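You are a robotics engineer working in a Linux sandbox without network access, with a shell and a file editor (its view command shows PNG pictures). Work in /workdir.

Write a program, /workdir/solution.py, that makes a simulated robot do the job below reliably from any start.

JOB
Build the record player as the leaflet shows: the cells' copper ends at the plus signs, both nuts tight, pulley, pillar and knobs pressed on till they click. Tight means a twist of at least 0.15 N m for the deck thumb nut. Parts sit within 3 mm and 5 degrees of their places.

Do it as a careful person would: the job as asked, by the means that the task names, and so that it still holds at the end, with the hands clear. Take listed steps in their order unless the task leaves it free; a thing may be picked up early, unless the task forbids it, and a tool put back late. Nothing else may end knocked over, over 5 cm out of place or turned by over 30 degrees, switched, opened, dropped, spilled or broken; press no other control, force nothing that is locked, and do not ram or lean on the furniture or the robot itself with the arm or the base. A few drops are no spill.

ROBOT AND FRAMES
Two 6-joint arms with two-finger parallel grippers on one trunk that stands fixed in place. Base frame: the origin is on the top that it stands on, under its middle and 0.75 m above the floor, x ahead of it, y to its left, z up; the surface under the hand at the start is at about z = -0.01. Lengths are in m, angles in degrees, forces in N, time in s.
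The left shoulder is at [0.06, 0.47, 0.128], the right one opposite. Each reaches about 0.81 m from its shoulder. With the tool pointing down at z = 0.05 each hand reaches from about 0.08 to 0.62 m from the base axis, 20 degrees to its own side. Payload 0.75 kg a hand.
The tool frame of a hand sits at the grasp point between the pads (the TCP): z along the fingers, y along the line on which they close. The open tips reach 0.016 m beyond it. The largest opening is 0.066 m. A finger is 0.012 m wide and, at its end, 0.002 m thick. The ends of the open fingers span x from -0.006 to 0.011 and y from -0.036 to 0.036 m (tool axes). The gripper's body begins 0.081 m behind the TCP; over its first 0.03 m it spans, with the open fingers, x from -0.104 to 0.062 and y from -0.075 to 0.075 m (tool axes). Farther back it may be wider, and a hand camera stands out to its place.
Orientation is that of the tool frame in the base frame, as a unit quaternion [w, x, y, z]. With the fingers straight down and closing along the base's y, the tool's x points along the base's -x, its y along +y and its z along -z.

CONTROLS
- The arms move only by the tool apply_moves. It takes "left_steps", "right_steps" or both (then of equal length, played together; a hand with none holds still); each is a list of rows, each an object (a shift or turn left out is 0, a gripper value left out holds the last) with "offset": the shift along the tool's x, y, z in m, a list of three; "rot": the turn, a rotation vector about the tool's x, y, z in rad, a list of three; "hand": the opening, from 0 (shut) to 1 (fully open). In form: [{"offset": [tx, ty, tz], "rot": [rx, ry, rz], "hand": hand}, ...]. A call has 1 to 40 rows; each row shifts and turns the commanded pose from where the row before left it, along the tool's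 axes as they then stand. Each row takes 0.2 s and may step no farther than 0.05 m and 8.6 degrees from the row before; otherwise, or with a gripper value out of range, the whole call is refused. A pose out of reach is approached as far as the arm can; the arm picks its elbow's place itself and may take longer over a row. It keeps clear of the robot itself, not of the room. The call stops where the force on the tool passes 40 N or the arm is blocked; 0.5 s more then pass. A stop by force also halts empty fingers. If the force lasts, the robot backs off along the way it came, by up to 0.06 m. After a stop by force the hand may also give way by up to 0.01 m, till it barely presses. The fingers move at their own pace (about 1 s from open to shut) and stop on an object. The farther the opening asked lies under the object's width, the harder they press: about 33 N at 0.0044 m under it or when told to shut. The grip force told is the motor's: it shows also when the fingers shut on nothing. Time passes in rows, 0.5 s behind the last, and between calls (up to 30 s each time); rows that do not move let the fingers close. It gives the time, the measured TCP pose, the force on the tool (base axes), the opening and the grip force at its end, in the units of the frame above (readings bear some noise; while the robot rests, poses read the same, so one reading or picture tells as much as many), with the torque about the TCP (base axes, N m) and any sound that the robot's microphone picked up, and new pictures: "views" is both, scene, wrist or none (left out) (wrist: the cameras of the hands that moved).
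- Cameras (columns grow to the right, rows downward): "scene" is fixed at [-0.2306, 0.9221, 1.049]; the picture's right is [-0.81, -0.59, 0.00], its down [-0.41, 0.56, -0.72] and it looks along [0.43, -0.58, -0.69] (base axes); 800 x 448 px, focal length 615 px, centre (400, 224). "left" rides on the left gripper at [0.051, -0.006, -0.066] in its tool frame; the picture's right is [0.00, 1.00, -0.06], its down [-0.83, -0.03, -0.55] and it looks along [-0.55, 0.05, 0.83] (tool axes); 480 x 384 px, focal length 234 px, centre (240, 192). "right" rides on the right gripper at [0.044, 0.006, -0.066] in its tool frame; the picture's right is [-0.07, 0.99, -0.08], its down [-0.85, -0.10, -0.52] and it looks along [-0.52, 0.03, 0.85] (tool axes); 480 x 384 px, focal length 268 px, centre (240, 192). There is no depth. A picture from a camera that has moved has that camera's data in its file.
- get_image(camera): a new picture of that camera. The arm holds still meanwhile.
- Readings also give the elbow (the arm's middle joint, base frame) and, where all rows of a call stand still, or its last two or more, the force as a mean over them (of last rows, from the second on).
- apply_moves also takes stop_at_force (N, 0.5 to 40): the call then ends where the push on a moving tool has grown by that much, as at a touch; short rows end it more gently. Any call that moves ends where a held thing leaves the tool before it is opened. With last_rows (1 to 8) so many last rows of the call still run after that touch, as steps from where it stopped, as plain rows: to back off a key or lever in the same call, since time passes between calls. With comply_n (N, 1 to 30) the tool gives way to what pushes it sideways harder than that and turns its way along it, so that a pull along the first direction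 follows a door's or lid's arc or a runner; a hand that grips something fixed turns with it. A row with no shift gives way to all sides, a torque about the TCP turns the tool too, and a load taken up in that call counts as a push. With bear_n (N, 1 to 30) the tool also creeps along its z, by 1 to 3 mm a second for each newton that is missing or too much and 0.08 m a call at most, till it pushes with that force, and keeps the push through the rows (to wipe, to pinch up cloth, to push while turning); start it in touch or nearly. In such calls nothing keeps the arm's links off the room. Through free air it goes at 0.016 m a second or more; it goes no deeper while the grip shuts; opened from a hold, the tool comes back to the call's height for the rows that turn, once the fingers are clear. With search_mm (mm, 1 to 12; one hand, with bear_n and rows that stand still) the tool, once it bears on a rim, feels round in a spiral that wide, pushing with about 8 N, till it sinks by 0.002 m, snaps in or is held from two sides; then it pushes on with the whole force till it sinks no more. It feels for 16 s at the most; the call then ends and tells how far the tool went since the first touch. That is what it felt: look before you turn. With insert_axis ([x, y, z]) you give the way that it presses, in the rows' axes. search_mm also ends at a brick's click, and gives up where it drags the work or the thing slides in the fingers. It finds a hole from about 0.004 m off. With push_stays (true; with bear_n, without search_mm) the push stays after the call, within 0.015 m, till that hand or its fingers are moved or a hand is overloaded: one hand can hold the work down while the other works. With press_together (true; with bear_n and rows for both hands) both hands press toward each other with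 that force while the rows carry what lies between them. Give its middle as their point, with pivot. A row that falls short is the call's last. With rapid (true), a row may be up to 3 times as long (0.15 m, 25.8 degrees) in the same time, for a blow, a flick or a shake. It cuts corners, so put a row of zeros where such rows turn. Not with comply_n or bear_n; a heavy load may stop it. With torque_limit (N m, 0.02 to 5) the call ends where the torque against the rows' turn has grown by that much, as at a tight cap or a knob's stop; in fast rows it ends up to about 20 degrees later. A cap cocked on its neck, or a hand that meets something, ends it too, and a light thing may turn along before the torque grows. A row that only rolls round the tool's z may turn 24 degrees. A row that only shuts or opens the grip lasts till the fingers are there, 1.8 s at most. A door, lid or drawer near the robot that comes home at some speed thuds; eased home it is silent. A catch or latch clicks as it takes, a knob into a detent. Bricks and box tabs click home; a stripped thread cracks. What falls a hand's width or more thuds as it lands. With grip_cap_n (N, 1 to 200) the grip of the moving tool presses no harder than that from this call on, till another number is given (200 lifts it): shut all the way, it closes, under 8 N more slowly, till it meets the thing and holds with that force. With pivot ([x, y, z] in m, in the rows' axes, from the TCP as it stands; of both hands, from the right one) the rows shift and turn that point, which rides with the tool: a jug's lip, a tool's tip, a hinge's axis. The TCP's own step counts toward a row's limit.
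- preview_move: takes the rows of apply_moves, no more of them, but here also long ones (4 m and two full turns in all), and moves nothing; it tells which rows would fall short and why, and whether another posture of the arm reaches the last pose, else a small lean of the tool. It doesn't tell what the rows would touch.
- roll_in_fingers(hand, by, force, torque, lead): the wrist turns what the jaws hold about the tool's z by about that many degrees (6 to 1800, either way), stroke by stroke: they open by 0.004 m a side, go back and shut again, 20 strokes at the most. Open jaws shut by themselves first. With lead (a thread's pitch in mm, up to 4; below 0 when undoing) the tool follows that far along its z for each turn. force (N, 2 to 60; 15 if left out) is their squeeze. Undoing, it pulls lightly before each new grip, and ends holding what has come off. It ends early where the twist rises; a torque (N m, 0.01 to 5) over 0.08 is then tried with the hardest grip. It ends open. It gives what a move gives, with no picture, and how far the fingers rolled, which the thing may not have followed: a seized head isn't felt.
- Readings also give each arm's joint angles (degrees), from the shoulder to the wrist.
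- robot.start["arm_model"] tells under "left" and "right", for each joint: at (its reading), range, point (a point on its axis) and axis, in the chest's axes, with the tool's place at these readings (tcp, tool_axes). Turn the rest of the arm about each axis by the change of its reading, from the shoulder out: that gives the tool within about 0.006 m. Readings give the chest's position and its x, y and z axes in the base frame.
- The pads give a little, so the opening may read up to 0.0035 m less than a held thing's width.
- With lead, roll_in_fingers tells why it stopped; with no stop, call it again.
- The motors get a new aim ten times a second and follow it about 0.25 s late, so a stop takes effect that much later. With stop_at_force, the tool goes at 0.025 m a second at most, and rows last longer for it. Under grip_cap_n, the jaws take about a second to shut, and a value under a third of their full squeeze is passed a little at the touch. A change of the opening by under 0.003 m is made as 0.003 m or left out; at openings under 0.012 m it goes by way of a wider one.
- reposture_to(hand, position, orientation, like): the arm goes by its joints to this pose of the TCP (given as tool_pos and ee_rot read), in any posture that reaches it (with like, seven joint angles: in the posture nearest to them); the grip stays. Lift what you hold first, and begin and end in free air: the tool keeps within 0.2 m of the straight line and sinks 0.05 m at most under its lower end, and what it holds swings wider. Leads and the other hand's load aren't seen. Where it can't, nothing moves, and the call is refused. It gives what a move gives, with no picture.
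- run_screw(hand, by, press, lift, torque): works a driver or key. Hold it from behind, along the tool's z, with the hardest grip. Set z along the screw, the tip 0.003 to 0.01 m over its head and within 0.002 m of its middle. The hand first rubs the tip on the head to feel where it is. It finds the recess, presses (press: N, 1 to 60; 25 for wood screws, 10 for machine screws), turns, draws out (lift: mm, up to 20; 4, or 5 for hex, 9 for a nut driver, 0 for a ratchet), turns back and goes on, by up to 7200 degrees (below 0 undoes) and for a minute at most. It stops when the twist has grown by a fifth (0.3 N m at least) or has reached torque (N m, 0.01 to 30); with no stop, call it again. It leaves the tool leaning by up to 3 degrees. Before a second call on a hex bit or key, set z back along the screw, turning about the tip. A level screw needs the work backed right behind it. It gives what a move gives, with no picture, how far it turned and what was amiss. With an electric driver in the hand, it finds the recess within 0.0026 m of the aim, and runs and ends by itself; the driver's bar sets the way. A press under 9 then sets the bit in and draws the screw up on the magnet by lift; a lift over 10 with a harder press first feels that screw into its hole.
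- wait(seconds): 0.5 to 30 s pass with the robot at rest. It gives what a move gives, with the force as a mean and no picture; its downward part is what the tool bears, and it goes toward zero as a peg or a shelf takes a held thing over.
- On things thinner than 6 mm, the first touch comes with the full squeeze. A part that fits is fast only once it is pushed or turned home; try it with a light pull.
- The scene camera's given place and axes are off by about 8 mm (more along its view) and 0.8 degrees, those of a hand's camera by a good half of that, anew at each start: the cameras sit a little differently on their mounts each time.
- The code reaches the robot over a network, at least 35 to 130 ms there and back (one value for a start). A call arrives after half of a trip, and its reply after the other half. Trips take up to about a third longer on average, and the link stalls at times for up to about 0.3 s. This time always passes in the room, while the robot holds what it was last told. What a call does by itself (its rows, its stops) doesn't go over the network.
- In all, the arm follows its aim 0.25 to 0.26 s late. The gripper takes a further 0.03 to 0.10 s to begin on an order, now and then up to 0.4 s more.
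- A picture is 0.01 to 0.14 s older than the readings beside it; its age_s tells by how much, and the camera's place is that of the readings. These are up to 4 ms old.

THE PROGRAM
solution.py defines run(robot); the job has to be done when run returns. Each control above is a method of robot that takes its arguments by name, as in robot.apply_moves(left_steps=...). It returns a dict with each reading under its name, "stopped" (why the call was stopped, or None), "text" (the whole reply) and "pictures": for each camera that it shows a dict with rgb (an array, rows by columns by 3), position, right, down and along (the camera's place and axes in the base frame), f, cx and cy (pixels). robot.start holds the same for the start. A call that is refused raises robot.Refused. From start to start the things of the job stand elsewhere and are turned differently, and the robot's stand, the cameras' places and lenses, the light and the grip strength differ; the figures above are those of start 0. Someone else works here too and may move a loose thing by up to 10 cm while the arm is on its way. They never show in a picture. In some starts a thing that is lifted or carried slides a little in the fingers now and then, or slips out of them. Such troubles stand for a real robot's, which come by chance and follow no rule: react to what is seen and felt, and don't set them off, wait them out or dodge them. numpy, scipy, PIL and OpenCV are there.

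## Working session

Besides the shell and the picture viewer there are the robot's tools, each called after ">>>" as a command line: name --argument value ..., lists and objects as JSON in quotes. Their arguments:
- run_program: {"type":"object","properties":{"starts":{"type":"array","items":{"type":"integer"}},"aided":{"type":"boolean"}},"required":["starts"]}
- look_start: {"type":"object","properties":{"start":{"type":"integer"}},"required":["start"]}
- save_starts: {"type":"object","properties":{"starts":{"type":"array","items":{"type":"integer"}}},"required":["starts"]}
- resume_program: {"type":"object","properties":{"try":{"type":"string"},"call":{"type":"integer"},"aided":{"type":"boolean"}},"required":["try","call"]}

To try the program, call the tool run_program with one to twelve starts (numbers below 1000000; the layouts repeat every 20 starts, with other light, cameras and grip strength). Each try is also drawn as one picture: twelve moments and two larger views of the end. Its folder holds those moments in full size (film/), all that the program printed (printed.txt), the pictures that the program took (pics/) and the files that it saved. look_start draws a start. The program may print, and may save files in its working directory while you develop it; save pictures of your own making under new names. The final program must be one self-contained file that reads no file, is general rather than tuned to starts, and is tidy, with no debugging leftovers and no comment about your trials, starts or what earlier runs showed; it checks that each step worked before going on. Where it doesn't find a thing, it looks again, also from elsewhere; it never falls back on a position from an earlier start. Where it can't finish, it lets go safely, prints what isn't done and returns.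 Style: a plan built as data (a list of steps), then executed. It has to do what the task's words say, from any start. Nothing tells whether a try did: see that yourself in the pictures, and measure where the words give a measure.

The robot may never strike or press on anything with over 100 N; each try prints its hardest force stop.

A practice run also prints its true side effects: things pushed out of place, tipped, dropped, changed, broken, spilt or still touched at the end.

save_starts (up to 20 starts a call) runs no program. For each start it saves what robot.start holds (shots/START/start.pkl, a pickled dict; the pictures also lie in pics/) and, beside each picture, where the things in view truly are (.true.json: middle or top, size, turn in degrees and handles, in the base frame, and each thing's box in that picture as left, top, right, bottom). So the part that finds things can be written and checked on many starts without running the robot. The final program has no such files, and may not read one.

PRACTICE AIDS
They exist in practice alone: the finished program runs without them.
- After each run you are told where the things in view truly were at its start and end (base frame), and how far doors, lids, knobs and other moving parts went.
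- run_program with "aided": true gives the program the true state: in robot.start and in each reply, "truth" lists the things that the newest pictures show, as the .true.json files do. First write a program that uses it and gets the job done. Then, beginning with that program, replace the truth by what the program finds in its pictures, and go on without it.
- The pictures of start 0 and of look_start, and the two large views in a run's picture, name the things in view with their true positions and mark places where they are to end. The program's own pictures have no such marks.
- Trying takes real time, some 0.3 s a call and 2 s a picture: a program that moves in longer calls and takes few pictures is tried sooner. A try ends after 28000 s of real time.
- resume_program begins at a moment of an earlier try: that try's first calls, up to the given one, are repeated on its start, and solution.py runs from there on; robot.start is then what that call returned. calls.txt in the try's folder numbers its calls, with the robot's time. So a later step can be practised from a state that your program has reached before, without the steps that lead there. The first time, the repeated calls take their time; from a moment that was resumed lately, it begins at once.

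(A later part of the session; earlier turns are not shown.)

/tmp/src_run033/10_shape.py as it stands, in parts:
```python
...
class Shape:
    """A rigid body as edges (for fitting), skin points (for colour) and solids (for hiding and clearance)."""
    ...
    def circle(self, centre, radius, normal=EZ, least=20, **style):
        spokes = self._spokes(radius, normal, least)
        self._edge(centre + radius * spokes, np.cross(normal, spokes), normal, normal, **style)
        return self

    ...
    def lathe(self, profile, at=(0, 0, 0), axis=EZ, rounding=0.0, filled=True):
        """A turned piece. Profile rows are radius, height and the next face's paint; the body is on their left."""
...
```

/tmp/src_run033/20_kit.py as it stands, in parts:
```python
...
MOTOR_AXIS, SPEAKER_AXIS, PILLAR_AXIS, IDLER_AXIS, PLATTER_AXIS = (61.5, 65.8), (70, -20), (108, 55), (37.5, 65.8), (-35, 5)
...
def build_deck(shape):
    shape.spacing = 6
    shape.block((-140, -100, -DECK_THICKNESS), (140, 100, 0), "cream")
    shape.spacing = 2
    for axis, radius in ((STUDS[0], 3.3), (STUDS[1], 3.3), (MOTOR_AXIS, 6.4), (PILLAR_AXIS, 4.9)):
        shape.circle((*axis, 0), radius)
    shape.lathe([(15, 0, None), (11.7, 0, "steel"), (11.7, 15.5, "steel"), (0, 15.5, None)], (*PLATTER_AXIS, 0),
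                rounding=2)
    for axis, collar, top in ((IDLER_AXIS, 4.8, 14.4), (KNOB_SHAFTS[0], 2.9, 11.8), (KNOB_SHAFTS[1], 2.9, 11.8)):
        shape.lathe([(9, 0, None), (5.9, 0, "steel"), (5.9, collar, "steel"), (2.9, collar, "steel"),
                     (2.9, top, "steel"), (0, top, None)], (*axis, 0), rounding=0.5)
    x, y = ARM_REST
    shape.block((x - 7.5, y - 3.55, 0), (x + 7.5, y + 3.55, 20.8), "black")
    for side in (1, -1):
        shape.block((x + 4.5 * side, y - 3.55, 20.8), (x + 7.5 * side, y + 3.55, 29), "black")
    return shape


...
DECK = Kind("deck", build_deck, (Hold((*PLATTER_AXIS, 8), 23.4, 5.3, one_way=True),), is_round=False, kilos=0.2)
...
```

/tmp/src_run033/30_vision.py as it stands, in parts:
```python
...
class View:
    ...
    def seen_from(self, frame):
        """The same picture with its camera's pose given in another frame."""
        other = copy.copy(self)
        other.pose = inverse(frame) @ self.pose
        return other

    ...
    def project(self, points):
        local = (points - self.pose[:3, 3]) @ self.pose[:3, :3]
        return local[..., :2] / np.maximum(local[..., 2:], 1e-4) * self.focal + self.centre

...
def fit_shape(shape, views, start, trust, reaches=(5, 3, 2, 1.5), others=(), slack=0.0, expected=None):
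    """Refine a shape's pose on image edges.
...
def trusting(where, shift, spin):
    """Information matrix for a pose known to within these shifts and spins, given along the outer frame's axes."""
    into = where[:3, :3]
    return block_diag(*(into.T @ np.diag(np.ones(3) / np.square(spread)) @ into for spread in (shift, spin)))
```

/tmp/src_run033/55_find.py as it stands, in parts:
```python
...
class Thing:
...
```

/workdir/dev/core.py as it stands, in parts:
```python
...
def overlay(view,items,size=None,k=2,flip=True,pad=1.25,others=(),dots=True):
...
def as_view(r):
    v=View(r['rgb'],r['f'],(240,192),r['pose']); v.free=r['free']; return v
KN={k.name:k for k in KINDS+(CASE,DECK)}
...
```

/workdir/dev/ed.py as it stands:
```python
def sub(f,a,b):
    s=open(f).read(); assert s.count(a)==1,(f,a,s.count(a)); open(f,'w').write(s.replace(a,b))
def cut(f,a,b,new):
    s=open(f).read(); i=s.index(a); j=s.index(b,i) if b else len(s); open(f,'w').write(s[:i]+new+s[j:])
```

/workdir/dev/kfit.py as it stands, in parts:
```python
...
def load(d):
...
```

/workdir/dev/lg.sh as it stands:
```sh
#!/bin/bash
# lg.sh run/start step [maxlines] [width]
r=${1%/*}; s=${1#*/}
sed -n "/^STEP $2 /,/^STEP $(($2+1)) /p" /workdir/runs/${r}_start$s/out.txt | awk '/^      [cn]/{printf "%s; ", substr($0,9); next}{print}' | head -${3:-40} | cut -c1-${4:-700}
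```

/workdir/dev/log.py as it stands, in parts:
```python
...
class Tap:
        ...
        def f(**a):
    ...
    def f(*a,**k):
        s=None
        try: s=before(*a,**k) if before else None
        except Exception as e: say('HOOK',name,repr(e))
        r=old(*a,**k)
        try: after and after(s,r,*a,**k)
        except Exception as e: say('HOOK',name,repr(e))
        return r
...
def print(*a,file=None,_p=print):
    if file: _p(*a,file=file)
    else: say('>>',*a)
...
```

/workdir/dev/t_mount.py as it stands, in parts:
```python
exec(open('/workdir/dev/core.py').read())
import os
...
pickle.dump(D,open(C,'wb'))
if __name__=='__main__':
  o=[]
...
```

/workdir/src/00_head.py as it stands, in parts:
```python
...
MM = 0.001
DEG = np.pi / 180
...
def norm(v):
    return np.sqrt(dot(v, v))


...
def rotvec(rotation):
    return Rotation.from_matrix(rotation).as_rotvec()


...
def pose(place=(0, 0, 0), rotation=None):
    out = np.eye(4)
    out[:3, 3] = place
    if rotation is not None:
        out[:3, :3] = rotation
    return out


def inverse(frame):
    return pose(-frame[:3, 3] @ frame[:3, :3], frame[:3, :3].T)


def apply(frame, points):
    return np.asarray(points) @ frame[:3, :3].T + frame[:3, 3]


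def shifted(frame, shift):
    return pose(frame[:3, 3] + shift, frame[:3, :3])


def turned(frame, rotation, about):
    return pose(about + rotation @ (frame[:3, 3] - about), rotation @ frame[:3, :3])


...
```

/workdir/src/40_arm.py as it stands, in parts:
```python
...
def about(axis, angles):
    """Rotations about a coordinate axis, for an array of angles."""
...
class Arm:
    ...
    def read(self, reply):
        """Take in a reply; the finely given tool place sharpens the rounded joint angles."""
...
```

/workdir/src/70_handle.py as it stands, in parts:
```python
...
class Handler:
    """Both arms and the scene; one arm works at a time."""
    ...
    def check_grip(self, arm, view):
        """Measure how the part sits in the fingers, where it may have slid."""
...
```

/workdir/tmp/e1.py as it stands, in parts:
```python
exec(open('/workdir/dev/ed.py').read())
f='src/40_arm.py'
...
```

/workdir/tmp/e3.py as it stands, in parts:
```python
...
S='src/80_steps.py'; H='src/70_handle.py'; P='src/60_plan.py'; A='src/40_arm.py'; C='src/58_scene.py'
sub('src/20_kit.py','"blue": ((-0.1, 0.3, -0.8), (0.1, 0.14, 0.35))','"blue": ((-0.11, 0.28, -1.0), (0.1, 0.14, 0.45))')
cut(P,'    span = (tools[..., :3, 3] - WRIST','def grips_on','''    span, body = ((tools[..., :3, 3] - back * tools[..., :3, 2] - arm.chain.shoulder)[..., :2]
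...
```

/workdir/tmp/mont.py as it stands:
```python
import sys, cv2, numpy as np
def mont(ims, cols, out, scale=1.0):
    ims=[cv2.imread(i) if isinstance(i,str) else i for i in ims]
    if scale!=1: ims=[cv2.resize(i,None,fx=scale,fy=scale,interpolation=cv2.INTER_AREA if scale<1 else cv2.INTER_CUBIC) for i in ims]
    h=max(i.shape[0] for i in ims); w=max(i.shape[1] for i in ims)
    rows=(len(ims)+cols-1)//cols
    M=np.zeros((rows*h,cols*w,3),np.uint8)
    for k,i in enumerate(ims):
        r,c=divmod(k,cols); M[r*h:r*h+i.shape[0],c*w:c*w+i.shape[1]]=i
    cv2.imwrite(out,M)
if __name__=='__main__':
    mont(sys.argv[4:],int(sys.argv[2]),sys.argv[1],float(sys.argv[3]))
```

View /workdir/tmp/a.png

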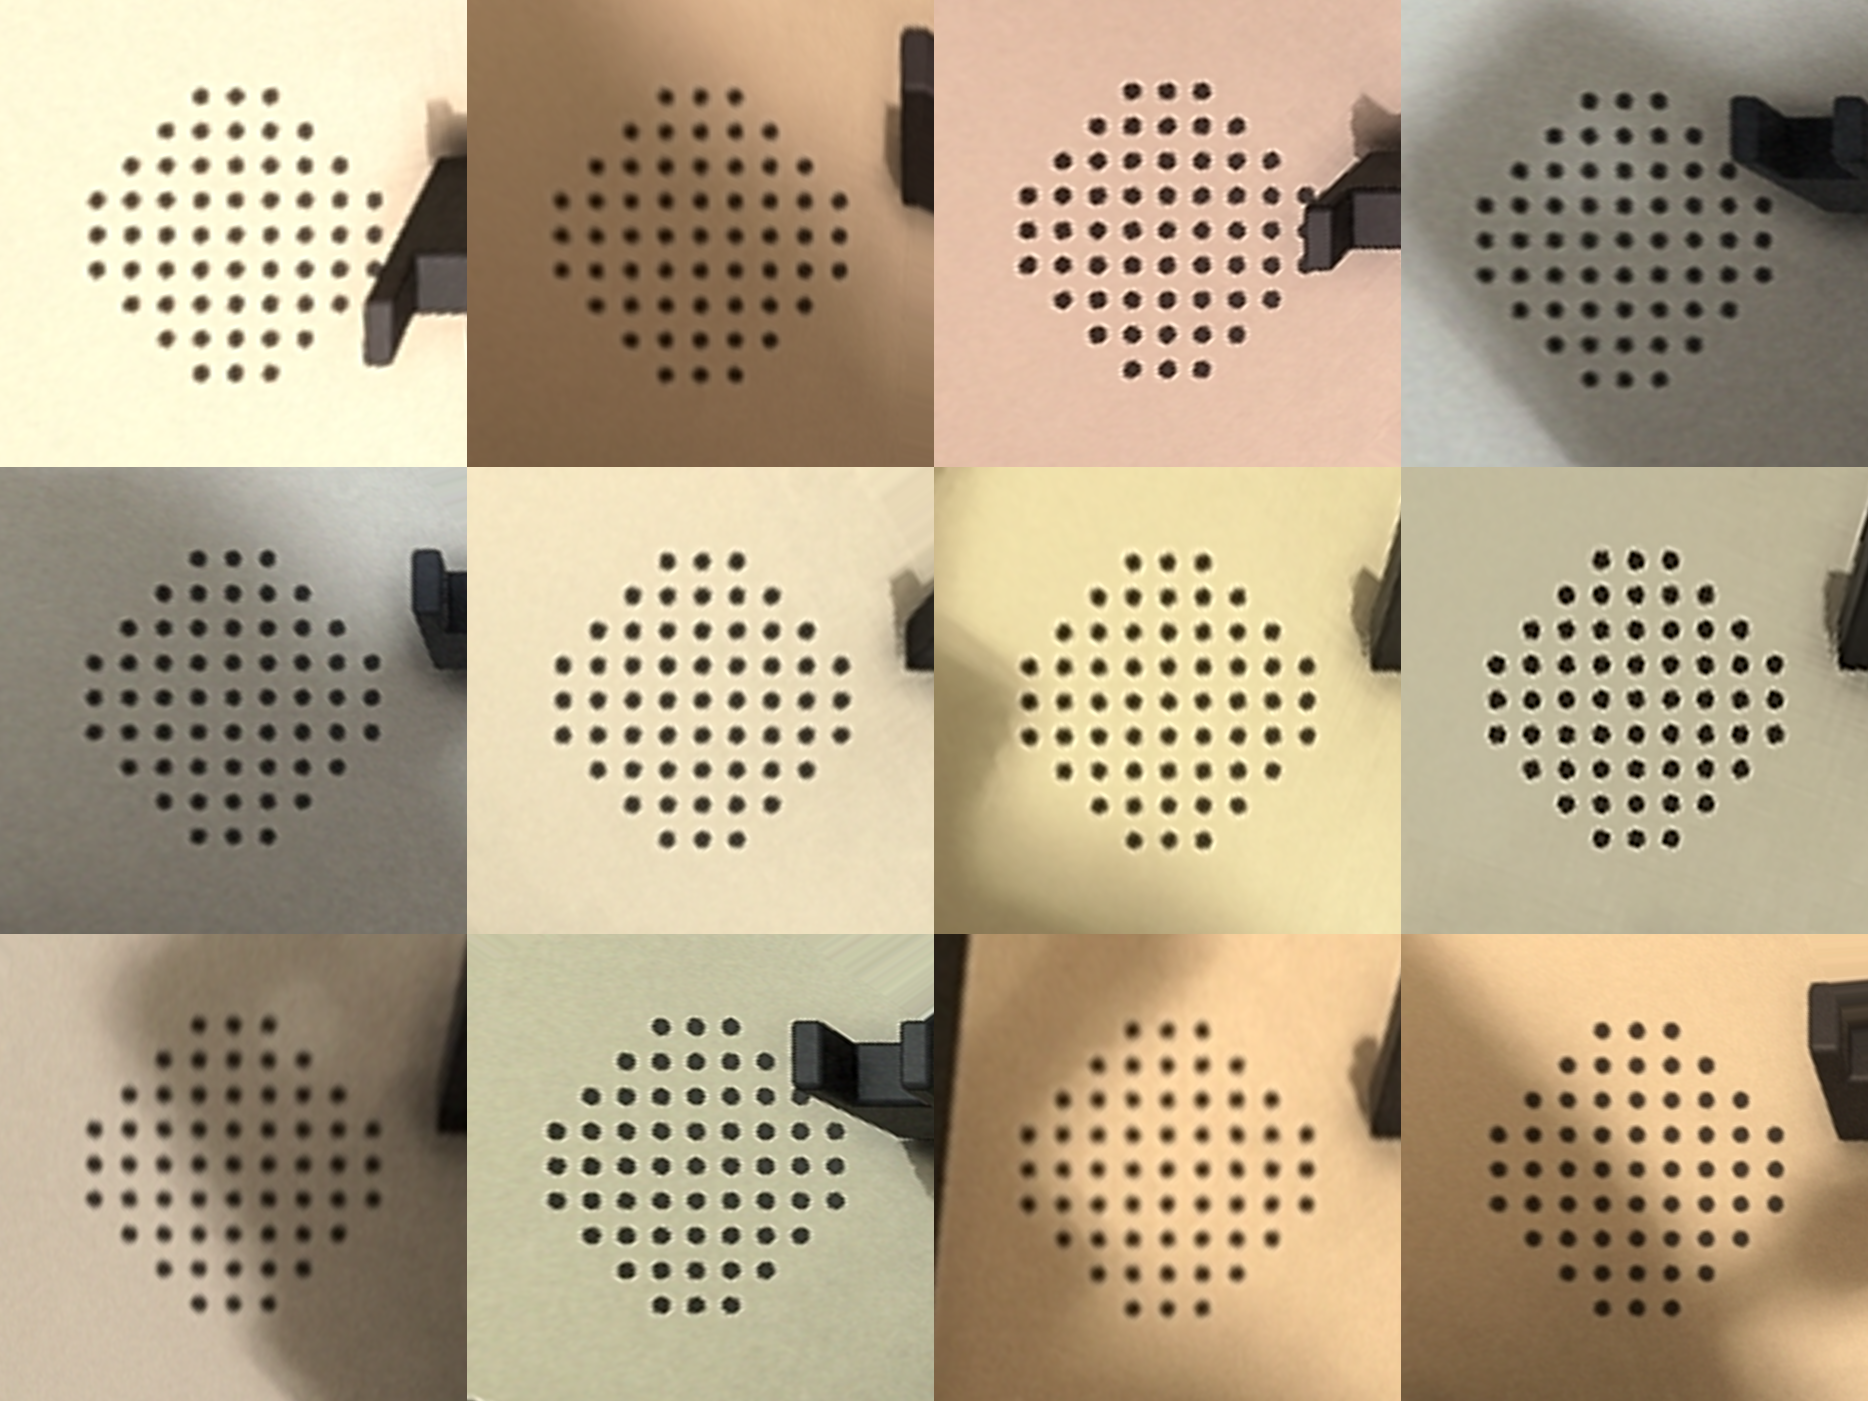

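```bash
cd /workdir && cp -r src /tmp/src_run034 && python3 - <<'E'
exec(open('dev/ed.py').read())
sub('src/20_kit.py','''        shape.circle((*axis, 0), radius)
''','''        shape.circle((*axis, 0), radius)
    for hole in np.array(list(itertools.product(range(-4, 5), repeat=2))):
        if hole @ hole < 18:
            shape.circle((*(SPEAKER_AXIS + 5.21 * hole), 0), 1.2, least=4, widths=(5.2, 5.2), crease=0.4)
''')
E
cat > dev/t_hand.py <<'E'
exec(open('/workdir/dev/core.py').read())
H=pickle.load(open('/workdir/tmp/inhand.pkl','rb'))
class O: pass
def one(r,grip=None):
    a=O(); k=KN[r['held']]; a.held=Thing(k,k.build(Shape(r['unit']/MM)),None); a.grip=r['grip'] if grip is None else grip; a.mount=inverse(r['tool'])@r['pose']; a.opening=r['opening']
    a.hold=min(k.holds,key=lambda h:abs(h.width*r['unit']-a.opening))
    h=Handler.__new__(Handler); h.scene=O(); h.scene.unit=r['unit']; v=as_view(r); v.tool=r['tool']; g=a.grip
    try: h.check_grip(a,v); note=''
    except Trouble as t: note=str(t)
    m=np.multiply(a.hold.middle,r['unit']); vv=v.seen_from(v.tool)
    s=fit_shape(a.held.shape,[vv],a.grip,np.eye(6)*1e14,(2,)).support
    return a.grip,(apply(a.grip,m)-apply(g,m))/MM,rotvec(a.grip[:3,:3]@g[:3,:3].T)/DEG,s,overlay(vv,[(a.held.shape,a.grip)],k=1.25),note
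if __name__=='__main__':
    ims=[]
    for r in H:
        if r['held'].startswith(sys.argv[1]) and (len(sys.argv)<3 or r['name'] in sys.argv[2:]):
            t=time.time(); g,d,w,s,im,note=one(r); print(r['name'],r['hand'][0],np.round(d,1),np.round(w,1),'%.2f'%s,note); ims.append(cv2.putText(im,r['name'],(3,14),0,.5,(0,255,255)))
    if len(sys.argv)>2: mont(ims,3,'/workdir/tmp/a.png')
E
python3 dev/t_hand.py deck | column -c 180
```

```text
bash: column: command not found
Exception ignored on flushing sys.stdout:
BrokenPipeError: [Errno 32] Broken pipe
```

```bash
cd /workdir && python3 dev/t_hand.py deck | tr -s ' ' | paste - - 
```

```text
029/40:73 l [0.3 0.2 0.2] [ 0. -0.2 -0.2] 0.80 	029/40:74 l [-0. 0.2 0.2] [-0. -0.1 -0.1] 0.81 
029/45:92 l [ 0.7 0.1 -1.9] [-0.2 0.4 -0.7] 0.74 	029/45:93 l [ 0.1 0. -0.1] [-0.1 -0. -0.1] 0.76 
029/47:74 l [0.2 0.1 0.1] [-0. 0. -0.1] 0.76 	029/47:75 l [ 0. 0. -0.] [ 0. -0. 0.1] 0.79 
029/48:73 l [ 0.8 0.2 -1.6] [-0.1 -0.8 4.6] 0.76 	029/48:74 l [ 0.1 0. -0.3] [ 0.3 -0.1 -6.1] 0.76 
029/49:73 l [ 0.2 0.1 -0.1] [-0.2 0. -0.2] 0.69 	029/49:74 l [ 0.1 0.1 -0. ] [ 0. -0.1 0. ] 0.69 
029/50:73 l [ 0.1 0. -0.1] [-0.3 -0.1 0. ] 0.49 	029/50:74 l [-0. -0. -0.1] [-0.2 -0.1 0.2] 0.56 
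029/53:79 l [ 0. 0. -0.1] [-0.1 -0. 0. ] 0.39 	029/53:80 l [ 0.6 0.1 -1.3] [-0.2 0.4 -0.5] 0.57 
029/55:73 l [ 1.3 0.1 -0.8] [ 0.2 -1.2 -3.6] 0.60 	029/55:74 l [0. 0.1 0. ] [-0.3 1.7 1.5] 0.59 
029/57:73 l [ 0.1 -0.1 0. ] [-0.1 0.3 -0.3] 0.83 	029/57:74 l [ 0.1 -0.1 -0. ] [ 0. 0.1 -0.3] 0.79 
029/58:81 l [ 0.3 -0. -0. ] [-0.1 0. -0.1] 0.66 	029/58:82 l [ 0.1 0. -0.2] [-0. -0. 0.] 0.67 
033/61:73 l [ 0.4 0. -0.1] [-0.2 -0.1 -0.1] 0.61 	033/61:74 l [-0. -0. -0.] [-0. 0. 0.1] 0.61 
033/63:84 l [-0.2 0.1 0.2] [-0. -0.2 -0.2] 0.73 	033/63:85 l [-0. 0.2 0.1] [-0.1 -0.1 -0.1] 0.75 
033/64:84 l [ 0.3 -0. -0.1] [-0.4 -0.5 0.3] 0.88 	033/64:85 l [ 0.1 -0. -0.1] [-0.2 -0.7 0.1] 0.83 
033/69:84 l [-0.5 0. -0.1] [-0.1 -0.2 -0.5] 0.41 	033/69:85 l [-0.1 0.1 0.2] [ 0.1 -0.1 0.5] 0.37 
033/71:73 l [ 0.2 -0. -0.1] [-0.2 -0.2 -0. ] 0.73 	033/71:74 l [1. 0. 0.3] [ 0.1 0.4 -0.1] 0.63 
033/75:73 l [-0.1 -0.1 -0.2] [ 0.1 0.4 -0.2] 0.72 	033/75:74 l [ 0.2 -0.1 -0.2] [-0.1 -0.2 0.1] 0.72 
033/76:76 l [ 0.1 0. -0.2] [-0.3 -0.1 0. ] 0.53 	033/76:77 l [ 0. 0. -0.] [-0. -0. 0.] 0.52 
033/77:73 l [-0.8 -0.1 0. ] [-0.1 0.4 -0.4] 0.71 	033/77:74 l [-0.1 -0. 0.1] [-0.1 -0.1 -0. ] 0.72 
033/78:92 l [1.8 0.1 2.8] [ 0.3 0.1 -0.5] 0.63 	033/78:93 l [-0.1 0. 0. ] [ 0.1 0. -0. ] 0.61 
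033/79:79 l [0.1 0. 0.1] [ 0.1 0.1 -0. ] 0.38 	033/79:80 l [-0.1 -0. 0. ] [-0. -0. 0.1] 0.42 
034/60:73 l [1.2 0.1 0.3] [ 0.1 -0.6 0.2] 0.58 	034/60:74 l [ 0.1 -0. 0.3] [-0.1 5. -0.2] 0.49 
034/60:75 l [-1.5 0.2 0.6] [ 0. -9.8 1.8] 0.36 	034/60:76 l [-2.8 0.2 -0.6] [ 0.1 -0.8 0.2] 0.23 
034/62:73 l [-0.2 0.1 -0.2] [-0.2 -0.1 -0.2] 0.59 	034/62:74 l [0. 0.1 0. ] [ 0.1 -0.2 -0.1] 0.67 
034/65:73 l [ 0.5 0.3 -1.8] [-0.3 0.4 -1.1] 0.75 	034/65:74 l [ 0. 0. -0.] [-0.1 0. 0. ] 0.77 
034/67:73 l [0.1 0.1 0.2] [-0. 0. -0.3] 0.67 	034/67:74 l [-0.1 0.1 0.1] [-0.1 0. -0.2] 0.70 
034/68:84 l [ 0.5 0.1 -0. ] [-0.1 0.1 -0.1] 0.66 	034/68:85 l [ 0.5 0.1 -1.3] [ 0.1 0.1 -2. ] 0.77 
034/70:73 l [1.6 0.1 2.5] [ 0. -1.8 -0.1] 0.47 	034/70:74 l [-0. 0. 0.1] [ 0.2 -0.3 0.1] 0.57 
034/72:79 l [-0.1 -0. 0.1] [-0.1 0. -0.1] 0.73 	034/72:80 l [-0.1 -0. 0. ] [ 0. -0. -0.1] 0.73 
034/73:73 l [ 0.1 0.1 -0.1] [-0.1 -0.1 -0.1] 0.54 	034/73:74 l [ 0. 0.1 -0. ] [ 0. -0.2 0. ] 0.61 
034/74:87 l [-0.3 -0.1 -0.1] [-0.1 0. 0.1] 0.60 	034/74:88 l [ 0. -0. -0.] [-0. -0. 0.] 0.63 
```

```bash
cd /workdir && python3 dev/t_hand.py deck 029/48:73 029/48:74 029/55:73 034/68:85 034/65:73 033/78:92 034/70:73 029/45:92 033/69:84 >/dev/null; for r in 029/48 029/55 034/68 034/65 033/78 034/70 029/45 033/69; do echo $r; bash dev/lg.sh $r 4 12 400 | grep -o -E "(grip moved|picked|follow| IN|NOT IN).*" | cut -c1-90; done
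```

```text
029/48
follow [-0.2 0.3 0.1] 0.67 pic 72
picked left lean 21 off [-0.4 -0.0 -0.7] w 23.0/23.0 24N
grip moved [0.8 0.2 -1.6] [-0.1 -0.8 4.6] pic 73
grip moved [0.1 0.0 -0.3] [0.3 -0.1 -6.1] pic 74
 IN pecks 1 at [-1.1 -0.5 -14.5] lean 20
029/55
follow [0.4 -0.0 0.3] 0.52 pic 72
picked left lean 14 off [0.9 -0.0 0.2] w 22.5/22.8 27N
grip moved [1.3 0.1 -0.7] [0.3 -1.2 -3.5] pic 73
grip moved [-0.3 -0.0 0.2] [-0.1 -4.3 -1.8] pic 74
034/68
follow [-0.2 -0.2 0.1] 0.73 pic 83
picked left lean 21 off [0.2 -0.0 0.1] w 22.8/23.0 32N
grip moved [0.5 0.1 -0.0] [-0.1 0.1 -0.1] pic 84
grip moved [0.5 0.1 -1.3] [0.1 0.1 -2.0] pic 85
 IN pecks 2 at [-1.2 0.4 -12.9] lean 21
034/65
follow [0.1 0.4 0.1] 0.73 pic 72
picked left lean 21 off [1.5 -0.0 -0.1] w 22.3/22.6 33N
grip moved [0.5 0.3 -1.8] [-0.3 0.4 -1.1] pic 73
grip moved [0.0 0.0 -0.0] [-0.1 0.0 0.0] pic 74
 IN pecks 1 at [-1.9 -0.6 -14.4] lean 22
033/78
follow [-0.5 0.1 -0.2] 0.54 pic 91
picked left lean 45 off [-0.7 0.0 -0.1] w 22.8/23.1 27N
grip moved [1.8 0.1 2.8] [0.3 0.1 -0.5] pic 92
grip moved [-0.1 0.0 0.0] [0.1 0.0 -0.0] pic 93
 IN pecks 1 at [-0.7 1.2 -13.0] lean 45
034/70
follow [-0.1 0.4 0.1] 0.62 pic 72
picked left lean 8 off [-0.2 0.0 -0.4] w 22.9/23.0 33N
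grip moved [1.6 0.1 2.5] [0.0 -1.8 -0.1] pic 73
grip moved [-0.0 0.0 0.1] [0.2 -0.3 0.1] pic 74
 IN pecks 2 at [-1.4 0.1 -13.5] lean 6
029/45
follow [0.0 -0.2 -0.1] 0.72 pic 91
picked left lean 21 off [-0.1 -0.0 -0.3] w 22.4/22.6 31N
grip moved [0.8 0.1 -2.0] [-0.2 0.5 -0.8] pic 92
grip moved [0.1 0.0 -0.1] [-0.1 -0.0 -0.0] pic 93
 IN pecks 1 at [-0.8 -1.0 -11.3] lean 21
033/69
follow [0.4 0.2 -0.2] 0.81 pic 83
picked left lean 4 off [0.2 0.0 -0.8] w 22.1/22.2 28N
grip moved [1.3 0.2 2.0] [0.6 -2.2 -0.0] pic 84
grip moved [-0.1 0.1 0.1] [0.3 -0.1 -0.0] pic 85
```

View /workdir/tmp/a.png

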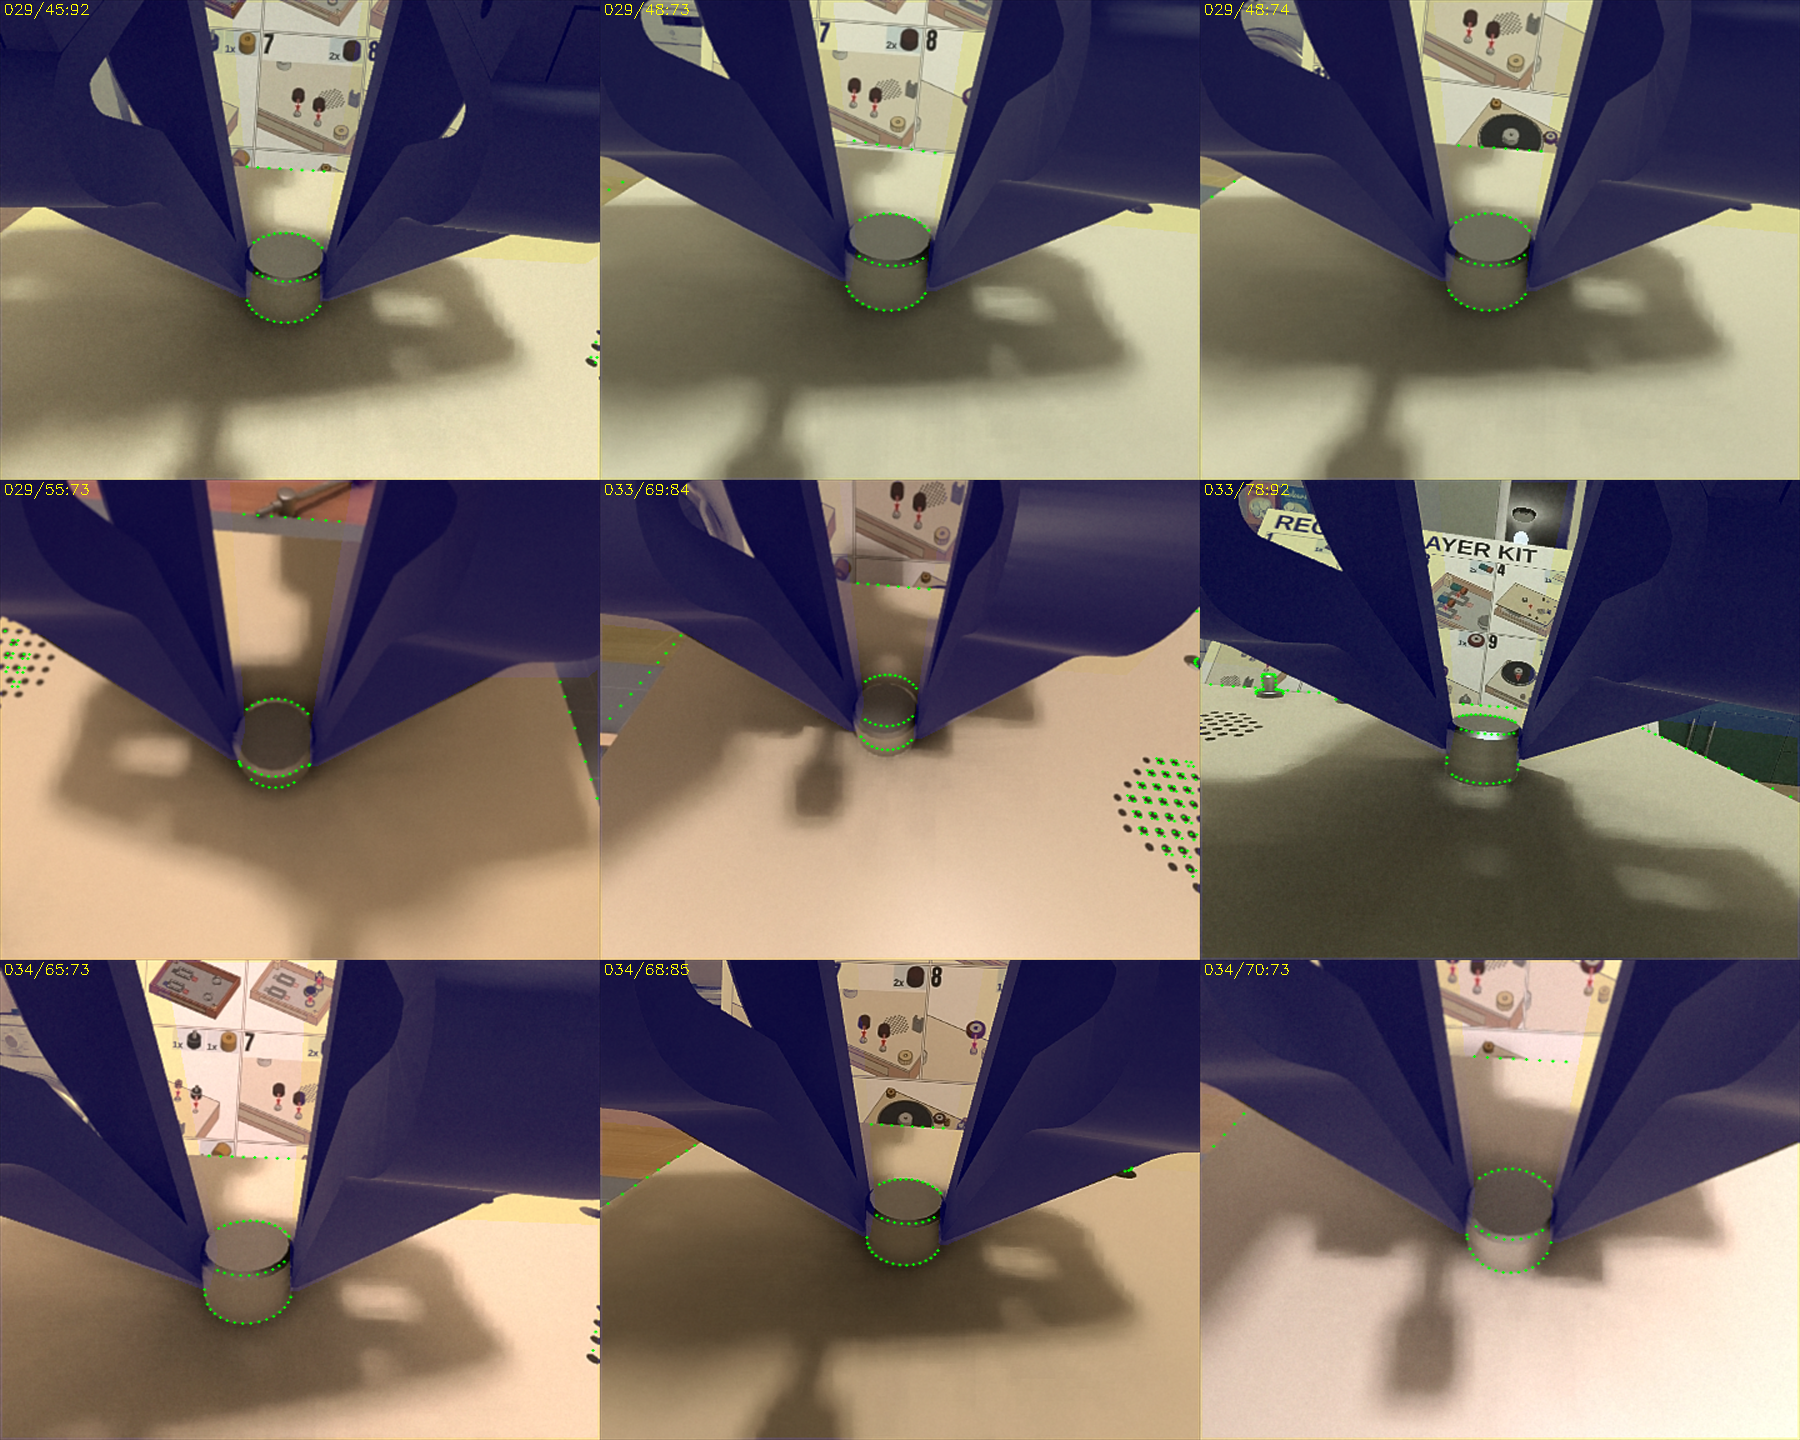

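```bash
cd /workdir && cat > tmp/d3.py <<'E'
exec(open('/workdir/dev/core.py').read())
H=[r for r in pickle.load(open('tmp/inhand.pkl','rb')) if r['held']=='deck' and r['name'][:6] not in('029/55','033/69','033/78','034/70','034/60')][::2]
def score(R,rt,zc,zt):
    S=[];D=[]
    for r in H:
        sh=Shape(r['unit']/MM).lathe([(15,0,None),(R,0,'steel'),(R,zc,'steel'),(rt,zt,'steel'),(0,zt,None)],(*PLATTER_AXIS,0))
        v=as_view(r).seen_from(r['tool']); f=fit_shape(sh,[v],r['grip'],trusting(r['grip'],np.array([1,.3,.3])*MM,.1*DEG),(3,2,1.5)); S.append(f.support); D.append(apply(f.pose-r['grip'],np.r_[PLATTER_AXIS,8]*r['unit'])/MM)
    return np.mean(S),np.mean(D,0)
res=[]
for rt,dz,zt in itertools.product((9.7,10.2,10.7,11.1),(1,1.5,2,2.5,3),(15.2,15.6,16)):
    res.append((*score(11.7,rt,zt-dz,zt),rt,dz,zt))
for x in sorted(res,key=lambda x:-x[0])[:10]: print(x)
b=max(res,key=lambda x:x[0])
for R in (11.5,11.7,11.9,12.1): print(R,score(R,b[2],b[4]-b[3],b[4]))
E
python3 tmp/d3.py
```

```text
(np.float64(0.6366810781490593), array([ 0.19,  0.12, -0.03]), 11.1, 1, 16)
(np.float64(0.6239674991829748), array([ 0.21,  0.11, -0.13]), 10.2, 1, 16)
(np.float64(0.5933094963352314), array([ 0.14,  0.1 , -0.07]), 11.1, 1, 15.6)
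(np.float64(0.5862168175792973), array([ 0.17,  0.12, -0.09]), 10.7, 1, 16)
(np.float64(0.5810389618142399), array([ 0.14,  0.12, -0.04]), 11.1, 1.5, 16)
(np.float64(0.5663881905895809), array([ 0.16,  0.1 , -0.04]), 10.2, 1.5, 16)
(np.float64(0.564898737177962), array([ 0.15,  0.1 , -0.07]), 10.2, 3, 16)
(np.float64(0.5639172286330055), array([ 0.15,  0.1 , -0.05]), 10.2, 2.5, 16)
(np.float64(0.5521217484251614), array([ 0.11,  0.09, -0.05]), 10.2, 2, 16)
(np.float64(0.5509028000469939), array([ 0.13,  0.13, -0.03]), 11.1, 2, 16)
11.5 (np.float64(0.5784805225816595), array([ 0.3 ,  0.1 , -0.03]))
11.7 (np.float64(0.6366810781490593), array([ 0.19,  0.12, -0.03]))
11.9 (np.float64(0.6065722388000314), array([0.03, 0.13, 0.09]))
12.1 (np.float64(0.5009799363276645), array([-0.09,  0.13,  0.13]))
```

```bash
cd /workdir && cat > tmp/d4.py <<'E'
exec(open('/workdir/dev/core.py').read())
H={r['name']:r for r in pickle.load(open('tmp/inhand.pkl','rb'))}
R,rt,zc,zt=map(float,sys.argv[1:5]); ims=[]
for n in '029/45:92 029/48:73 034/65:73 034/68:84 033/64:84 029/57:73 033/79:79 029/53:79 033/76:76 034/62:73 033/75:73 029/58:81'.split():
    r=H[n]; sh=Shape(r['unit']/MM).lathe([(15,0,None),(R,0,'steel'),(R,zc,'steel'),(rt,zt,'steel'),(0,zt,None)],(*PLATTER_AXIS,0))
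    v=as_view(r).seen_from(r['tool']); sh.edges[:,12:14]=1
    c=np.rint(v.project(apply(r['grip'],np.r_[PLATTER_AXIS,8]*r['unit']))).astype(int); p=v.rgb[c[1]-30:c[1]+30,c[0]-25:c[0]+25]; lo,hi=np.percentile(p,(1,99)); v.rgb=np.clip((v.rgb-lo*.7)/(hi-lo*.7)*230,0,255).astype(np.uint8)
    ims.append(cv2.putText(overlay(v,[(sh,r['grip'])],400,pad=1.3),n,(3,14),0,.5,(0,255,255)))
mont(ims,4,'tmp/a.png')
E
python3 tmp/d4.py 11.7 10.2 13 16
```

```text
(no output)
```

View /workdir/tmp/a.png

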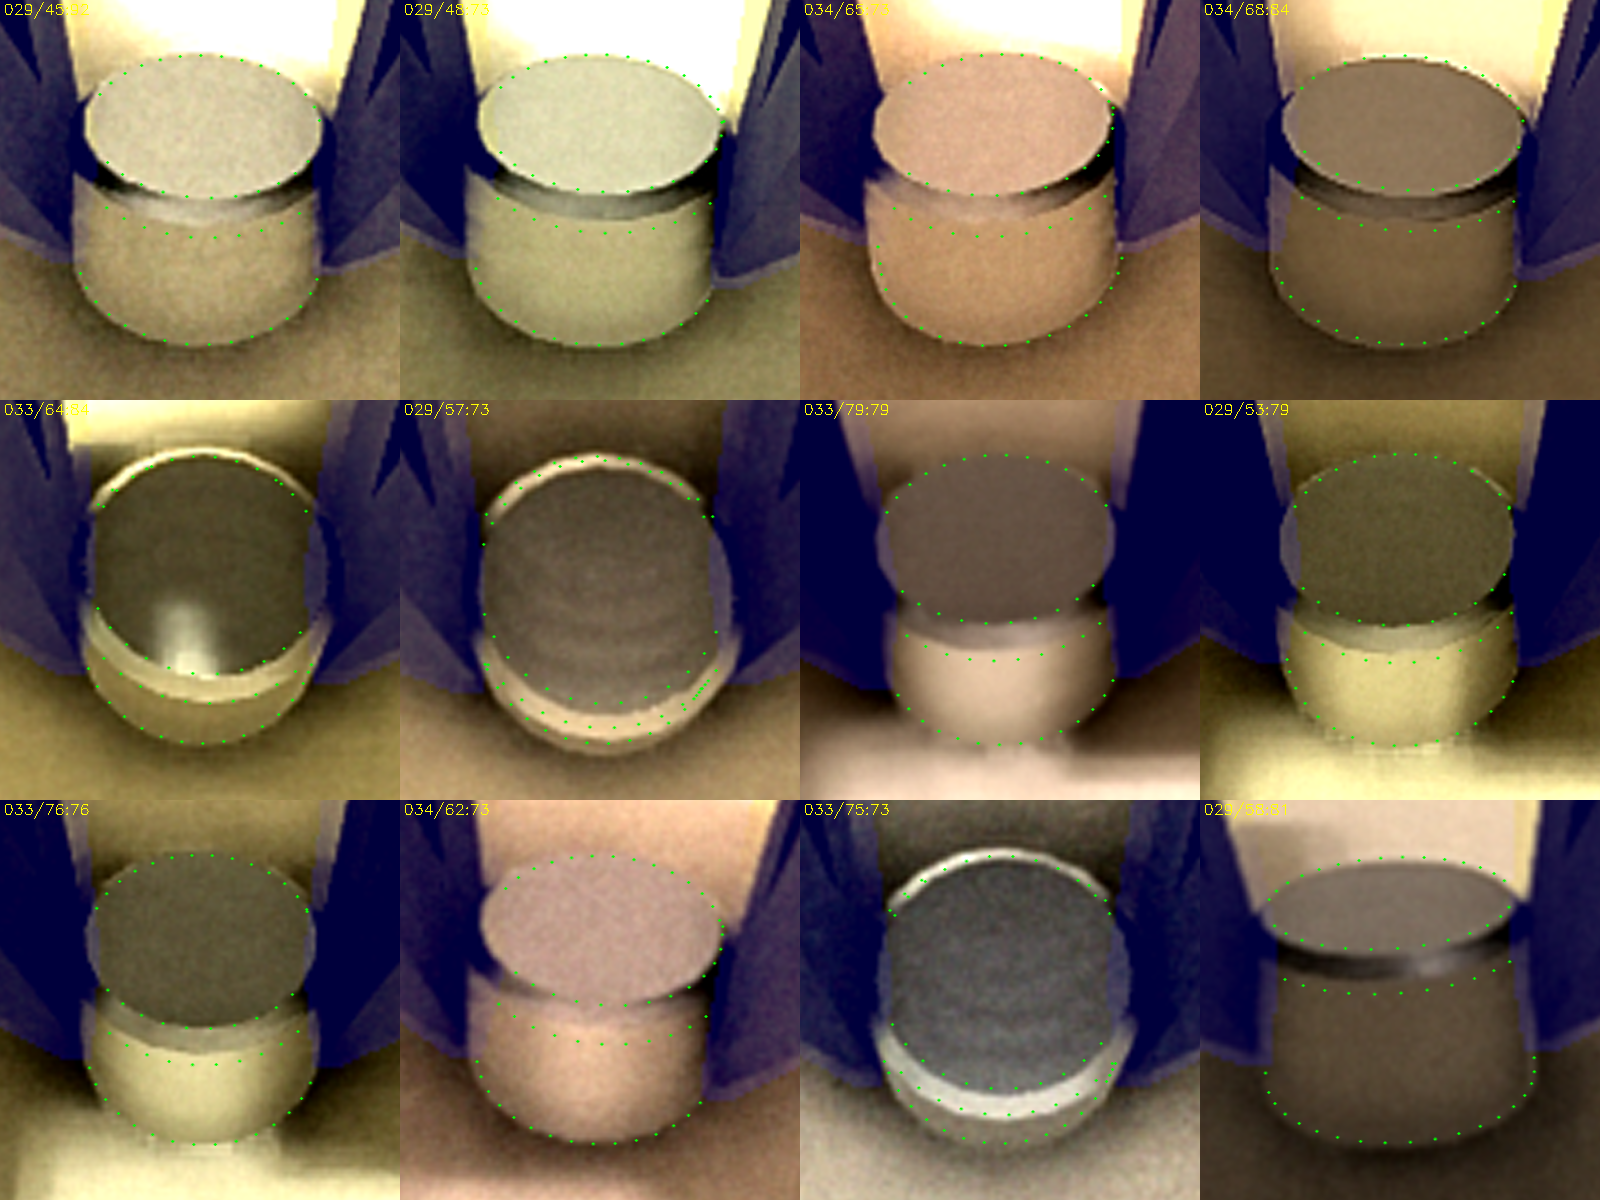

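```bash
cd /workdir && python3 - <<'E'
exec(open('dev/ed.py').read())
sub('src/20_kit.py','''    shape.lathe([(15, 0, None), (11.7, 0, "steel"), (11.7, 15.5, "steel"), (0, 15.5, None)], (*PLATTER_AXIS, 0),
                rounding=2)
''','''    shape.lathe([(15, 0, None), (11.8, 0, "steel"), (11.8, 14.4, "steel"), (10.3, 15.9, "steel"), (0, 15.9, None)],
                (*PLATTER_AXIS, 0)).circle((*PLATTER_AXIS, 15.9), 10.3)
''')
E
python3 dev/t_hand.py deck | tr -s ' ' | paste - - 
```

```text
029/40:73 l [0.1 0.3 0.2] [ 0. -0.1 -0.1] 0.76 	029/40:74 l [-0.2 0.2 0.1] [-0. 0.1 0.1] 0.77 
029/45:92 l [ 0.1 0.1 -0.4] [-0.2 0. -0.1] 0.77 	029/45:93 l [0. 0. 0.3] [ 0.2 -0.2 0. ] 0.77 
029/47:74 l [-0. 0.1 0.1] [-0. 0.1 0. ] 0.73 	029/47:75 l [-0.1 0. -0.1] [0. 0.1 0.2] 0.74 
029/48:73 l [ 0.2 0.3 -0.3] [-0.1 -0.1 -0.3] 0.78 	029/48:74 l [-0.1 0.2 0.4] [ 0.6 -0.2 -0.2] 0.69 
029/49:73 l [ 0.2 0.3 -0.1] [-0.1 0.1 -0.1] 0.73 	029/49:74 l [ 0. 0.3 -0.1] [0. 0. 0.1] 0.74 
029/50:73 l [-0. 0.1 -0.2] [-0.2 -0.1 0.1] 0.53 	029/50:74 l [ 0.4 0.2 -0. ] [-0.1 -0.3 0. ] 0.55 
029/53:79 l [ 0.1 0.2 -0.1] [-0. -0. -0.1] 0.48 	029/53:80 l [ 0.1 0.2 -0.2] [-0.1 -0. -0.1] 0.53 
029/55:73 l [0.2 0.2 0. ] [ 0.1 -1.3 0.2] 0.45 	029/55:74 l [-1.1 0.1 1.7] [-0.1 -0.6 2.3] 0.53 
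029/57:73 l [ 0.8 -0.1 -0.1] [-0.1 0.1 0.1] 0.79 	029/57:74 l [ 0.9 -0. -0.3] [ 0.2 -0. 0.1] 0.78 
029/58:81 l [0.3 0. 0. ] [-0.1 -0. -0.1] 0.85 	029/58:82 l [0. 0.1 0.3] [ 0.1 -0. -0.2] 0.77 
033/61:73 l [ 0.2 0. -0.2] [-0.2 0.1 -0.1] 0.57 	033/61:74 l [-0.2 -0. -0.1] [0. 0.2 0.1] 0.59 
033/63:84 l [-0.3 0.2 0.1] [-0. -0.1 -0.1] 0.71 	033/63:85 l [-0.2 0.2 0.1] [-0.1 0. -0. ] 0.72 
033/64:84 l [ 0.1 -0.1 -0.2] [-0.3 -0.3 0.2] 0.86 	033/64:85 l [-0.1 -0. -0.4] [-0.2 0.3 0.1] 0.85 
033/69:84 l [-0.5 0. -0. ] [ 0. -0.3 -0.4] 0.33 	033/69:85 l [0.1 0. 0.3] [ 0.1 -0.4 0.4] 0.41 
033/71:73 l [ 0. 0. -0.1] [-0.2 -0. -0. ] 0.62 	033/71:74 l [1.3 0. 0.2] [ 0.1 0.4 -0.1] 0.51 
033/75:73 l [ 0.6 -0.1 -0.5] [ 0.4 -0.3 0.2] 0.78 	033/75:74 l [ 0.6 -0.1 0. ] [-0.2 -0.4 0.3] 0.77 
033/76:76 l [-0.1 0. -0.3] [-0.2 -0. 0. ] 0.61 	033/76:77 l [-0.1 0. -0.1] [0. 0. 0.] 0.59 
033/77:73 l [-0. -0.1 0.1] [-0.1 0. 0. ] 0.74 	033/77:74 l [ 0.7 -0. 0.2] [-0.1 -0.4 0.4] 0.74 
033/78:92 l [3. 0.2 2. ] [ 0.5 -0.2 -0.2] 0.79 	033/78:93 l [ 0.9 0. -0.3] [ 0.2 -0.4 0.1] 0.77 
033/79:79 l [-0. 0. 0.] [ 0.1 0.1 -0. ] 0.43 	033/79:80 l [-0.1 -0. -0. ] [0. 0. 0.1] 0.44 
034/60:73 l [1.4 0. 0. ] [-0.2 -0.5 0.2] 0.49 	034/60:74 l [ 0.4 -0.1 0.1] [0.1 0.4 0.1] 0.33 
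034/60:75 l [-0.3 0.2 0.4] [ 0. -0.5 10.6] 0.50 	034/60:76 l [-1.5 0.2 -3.6] [0.2 1. 0. ] 0.29 
034/62:73 l [-0.3 0.2 -0.2] [-0.1 -0. -0.1] 0.60 	034/62:74 l [-0.1 0.1 -0. ] [ 0.1 -0.1 0. ] 0.64 
034/65:73 l [-0. 0.3 -0.4] [-0.3 -0.1 -0.2] 0.74 	034/65:74 l [0. 0. 0.4] [ 0.2 -0.2 0.2] 0.72 
034/67:73 l [-0. 0.1 0.1] [-0.1 0.1 -0.2] 0.62 	034/67:74 l [-0.2 0.1 0. ] [-0.2 0.1 -0.1] 0.63 
034/68:84 l [ 0.4 0.2 -0. ] [-0.1 0.1 -0.1] 0.83 	034/68:85 l [-0.1 0.1 0. ] [ 0. -0.1 0.1] 0.83 
034/70:73 l [1.6 0. 2.9] [-0.1 -2.1 -0.1] 0.48 	034/70:74 l [ 0.1 -0.1 0.2] [ 0.1 -0.4 0.1] 0.52 
034/72:79 l [-0.1 0.1 0.1] [-0.1 0. -0. ] 0.73 	034/72:80 l [-0.2 0. 0. ] [ 0. 0. -0.1] 0.73 
034/73:73 l [-0. 0.1 -0.1] [-0.1 -0. -0.1] 0.51 	034/73:74 l [-0.1 0. -0.1] [ 0. -0.1 0. ] 0.55 
034/74:87 l [-0.5 -0. -0.1] [-0.1 0.1 0.1] 0.55 	034/74:88 l [-0.2 0. -0.1] [-0. 0.1 0. ] 0.56 
```

```bash
cd /workdir && cat > tmp/d5.py <<'E'
exec(open('/workdir/dev/core.py').read())
H={r['name']:r for r in pickle.load(open('tmp/inhand.pkl','rb'))}
ims=[]
for n in '029/55:73 033/69:84 033/78:92 034/70:73 034/60:73 033/71:74'.split():
    r=H[n]; sh=DECK.build(Shape(r['unit']/MM)); v=as_view(r).seen_from(r['tool']); g=r['grip']; m=np.r_[PLATTER_AXIS,8]*r['unit']; c=apply(g,m)
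    F=[]
    for x,z,p in itertools.product(range(-4,7,2),range(-2,7,2),range(-8,9,2)):
        s=shifted(turned(g,about(1,p*DEG),c),np.array([x,0,z])*MM)
        f=fit_shape(sh,[v],s,trusting(s,np.array([1.5,.2,1.5])*MM,np.radians([.5,1.5,.5])),(4,3,2,2))
        F.append((f.support,(apply(f.pose,m)-c)/MM,rotvec(f.pose[:3,:3]@g[:3,:3].T)/DEG,f.pose))
    F.sort(key=lambda f:-f[0]); print(n,'gravity in tool',-r['tool'][2,:3]); shown=[]
    for f in F:
        if all(norm(f[1]-o[1])+norm(f[2]-o[2])>2 for o in shown) and len(shown)<4: shown.append(f); print('   %.2f'%f[0],f[1].round(1),f[2].round(1))
    ims.append(cv2.putText(overlay(v,[(sh,F[0][3])],k=1.25),n,(3,14),0,.5,(0,255,255)))
mont(ims,3,'tmp/a.png')
E
python3 tmp/d5.py
```

```text
029/55:73 gravity in tool [-0.23  0.01  0.97]
   0.62 [-0.3  0.2  2.4] [ 1.2  1.8 -0.3]
   0.57 [0.4 0.2 1.2] [0.6 2.4 0.2]
   0.50 [ 1.9  0.  -1.3] [-0.  -8.3 -0. ]
   0.50 [ 2.3  0.  -1.5] [ 0.1 -5.9  0.2]
033/69:84 gravity in tool [ 0.07 -0.    1.  ]
   0.56 [-1.1  0.1  4.8] [ 0.  -2.9 -1.2]
   0.51 [0.6 0.2 4. ] [ 0.2 -2.7  0.9]
   0.43 [1.1 0.2 2.4] [-0.3 -4.   0.8]
   0.43 [3.2 0.1 0.8] [ 0.4  1.8 -0. ]
033/78:92 gravity in tool [0.71 0.   0.7 ]
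   0.79 [3.  0.2 1.9] [ 0.6 -0.2 -0.2]
   0.64 [3.6 0.2 0.8] [-0.2 -0.1 -0.8]
   0.63 [2.1 0.1 3.5] [ 0.7 -0.4 -0.2]
   0.57 [0.5 0.1 6. ] [ 1.  -0.5 -0.1]
034/70:73 gravity in tool [ 0.14 -0.    0.99]
   0.50 [1.1 0.1 3.6] [-0.1 -3.3  0. ]
   0.46 [1.8 0.  2.7] [-0. -2. -0.]
   0.45 [0.3 0.  5.6] [-0.1 -2.9 -0. ]
   0.40 [0.6 0.  4.2] [-0.1 -4.6 -0.1]
034/60:73 gravity in tool [ 0.   -0.01  1.  ]
   0.60 [-0.2  0.   3.8] [-0.6 -2.2  0.7]
   0.51 [ 1.2 -0.   0.4] [-0.  -0.7  0.3]
   0.50 [-0.5 -0.   4.7] [-0.3 -1.1  0.8]
   0.49 [0.3 0.1 2.3] [ 0.1 -1.5  0.2]
033/71:74 gravity in tool [0. 0. 1.]
   0.67 [-0.1  0.   3.3] [-0.2 -0.9  0.1]
   0.57 [0.2 0.  2.3] [ 0.4 -1.8  0.2]
   0.57 [ 0.7 -0.   1.2] [-0.3 -0.  -0. ]
   0.49 [ 1.5 -0.  -0.1] [0.2 0.5 0.1]
```

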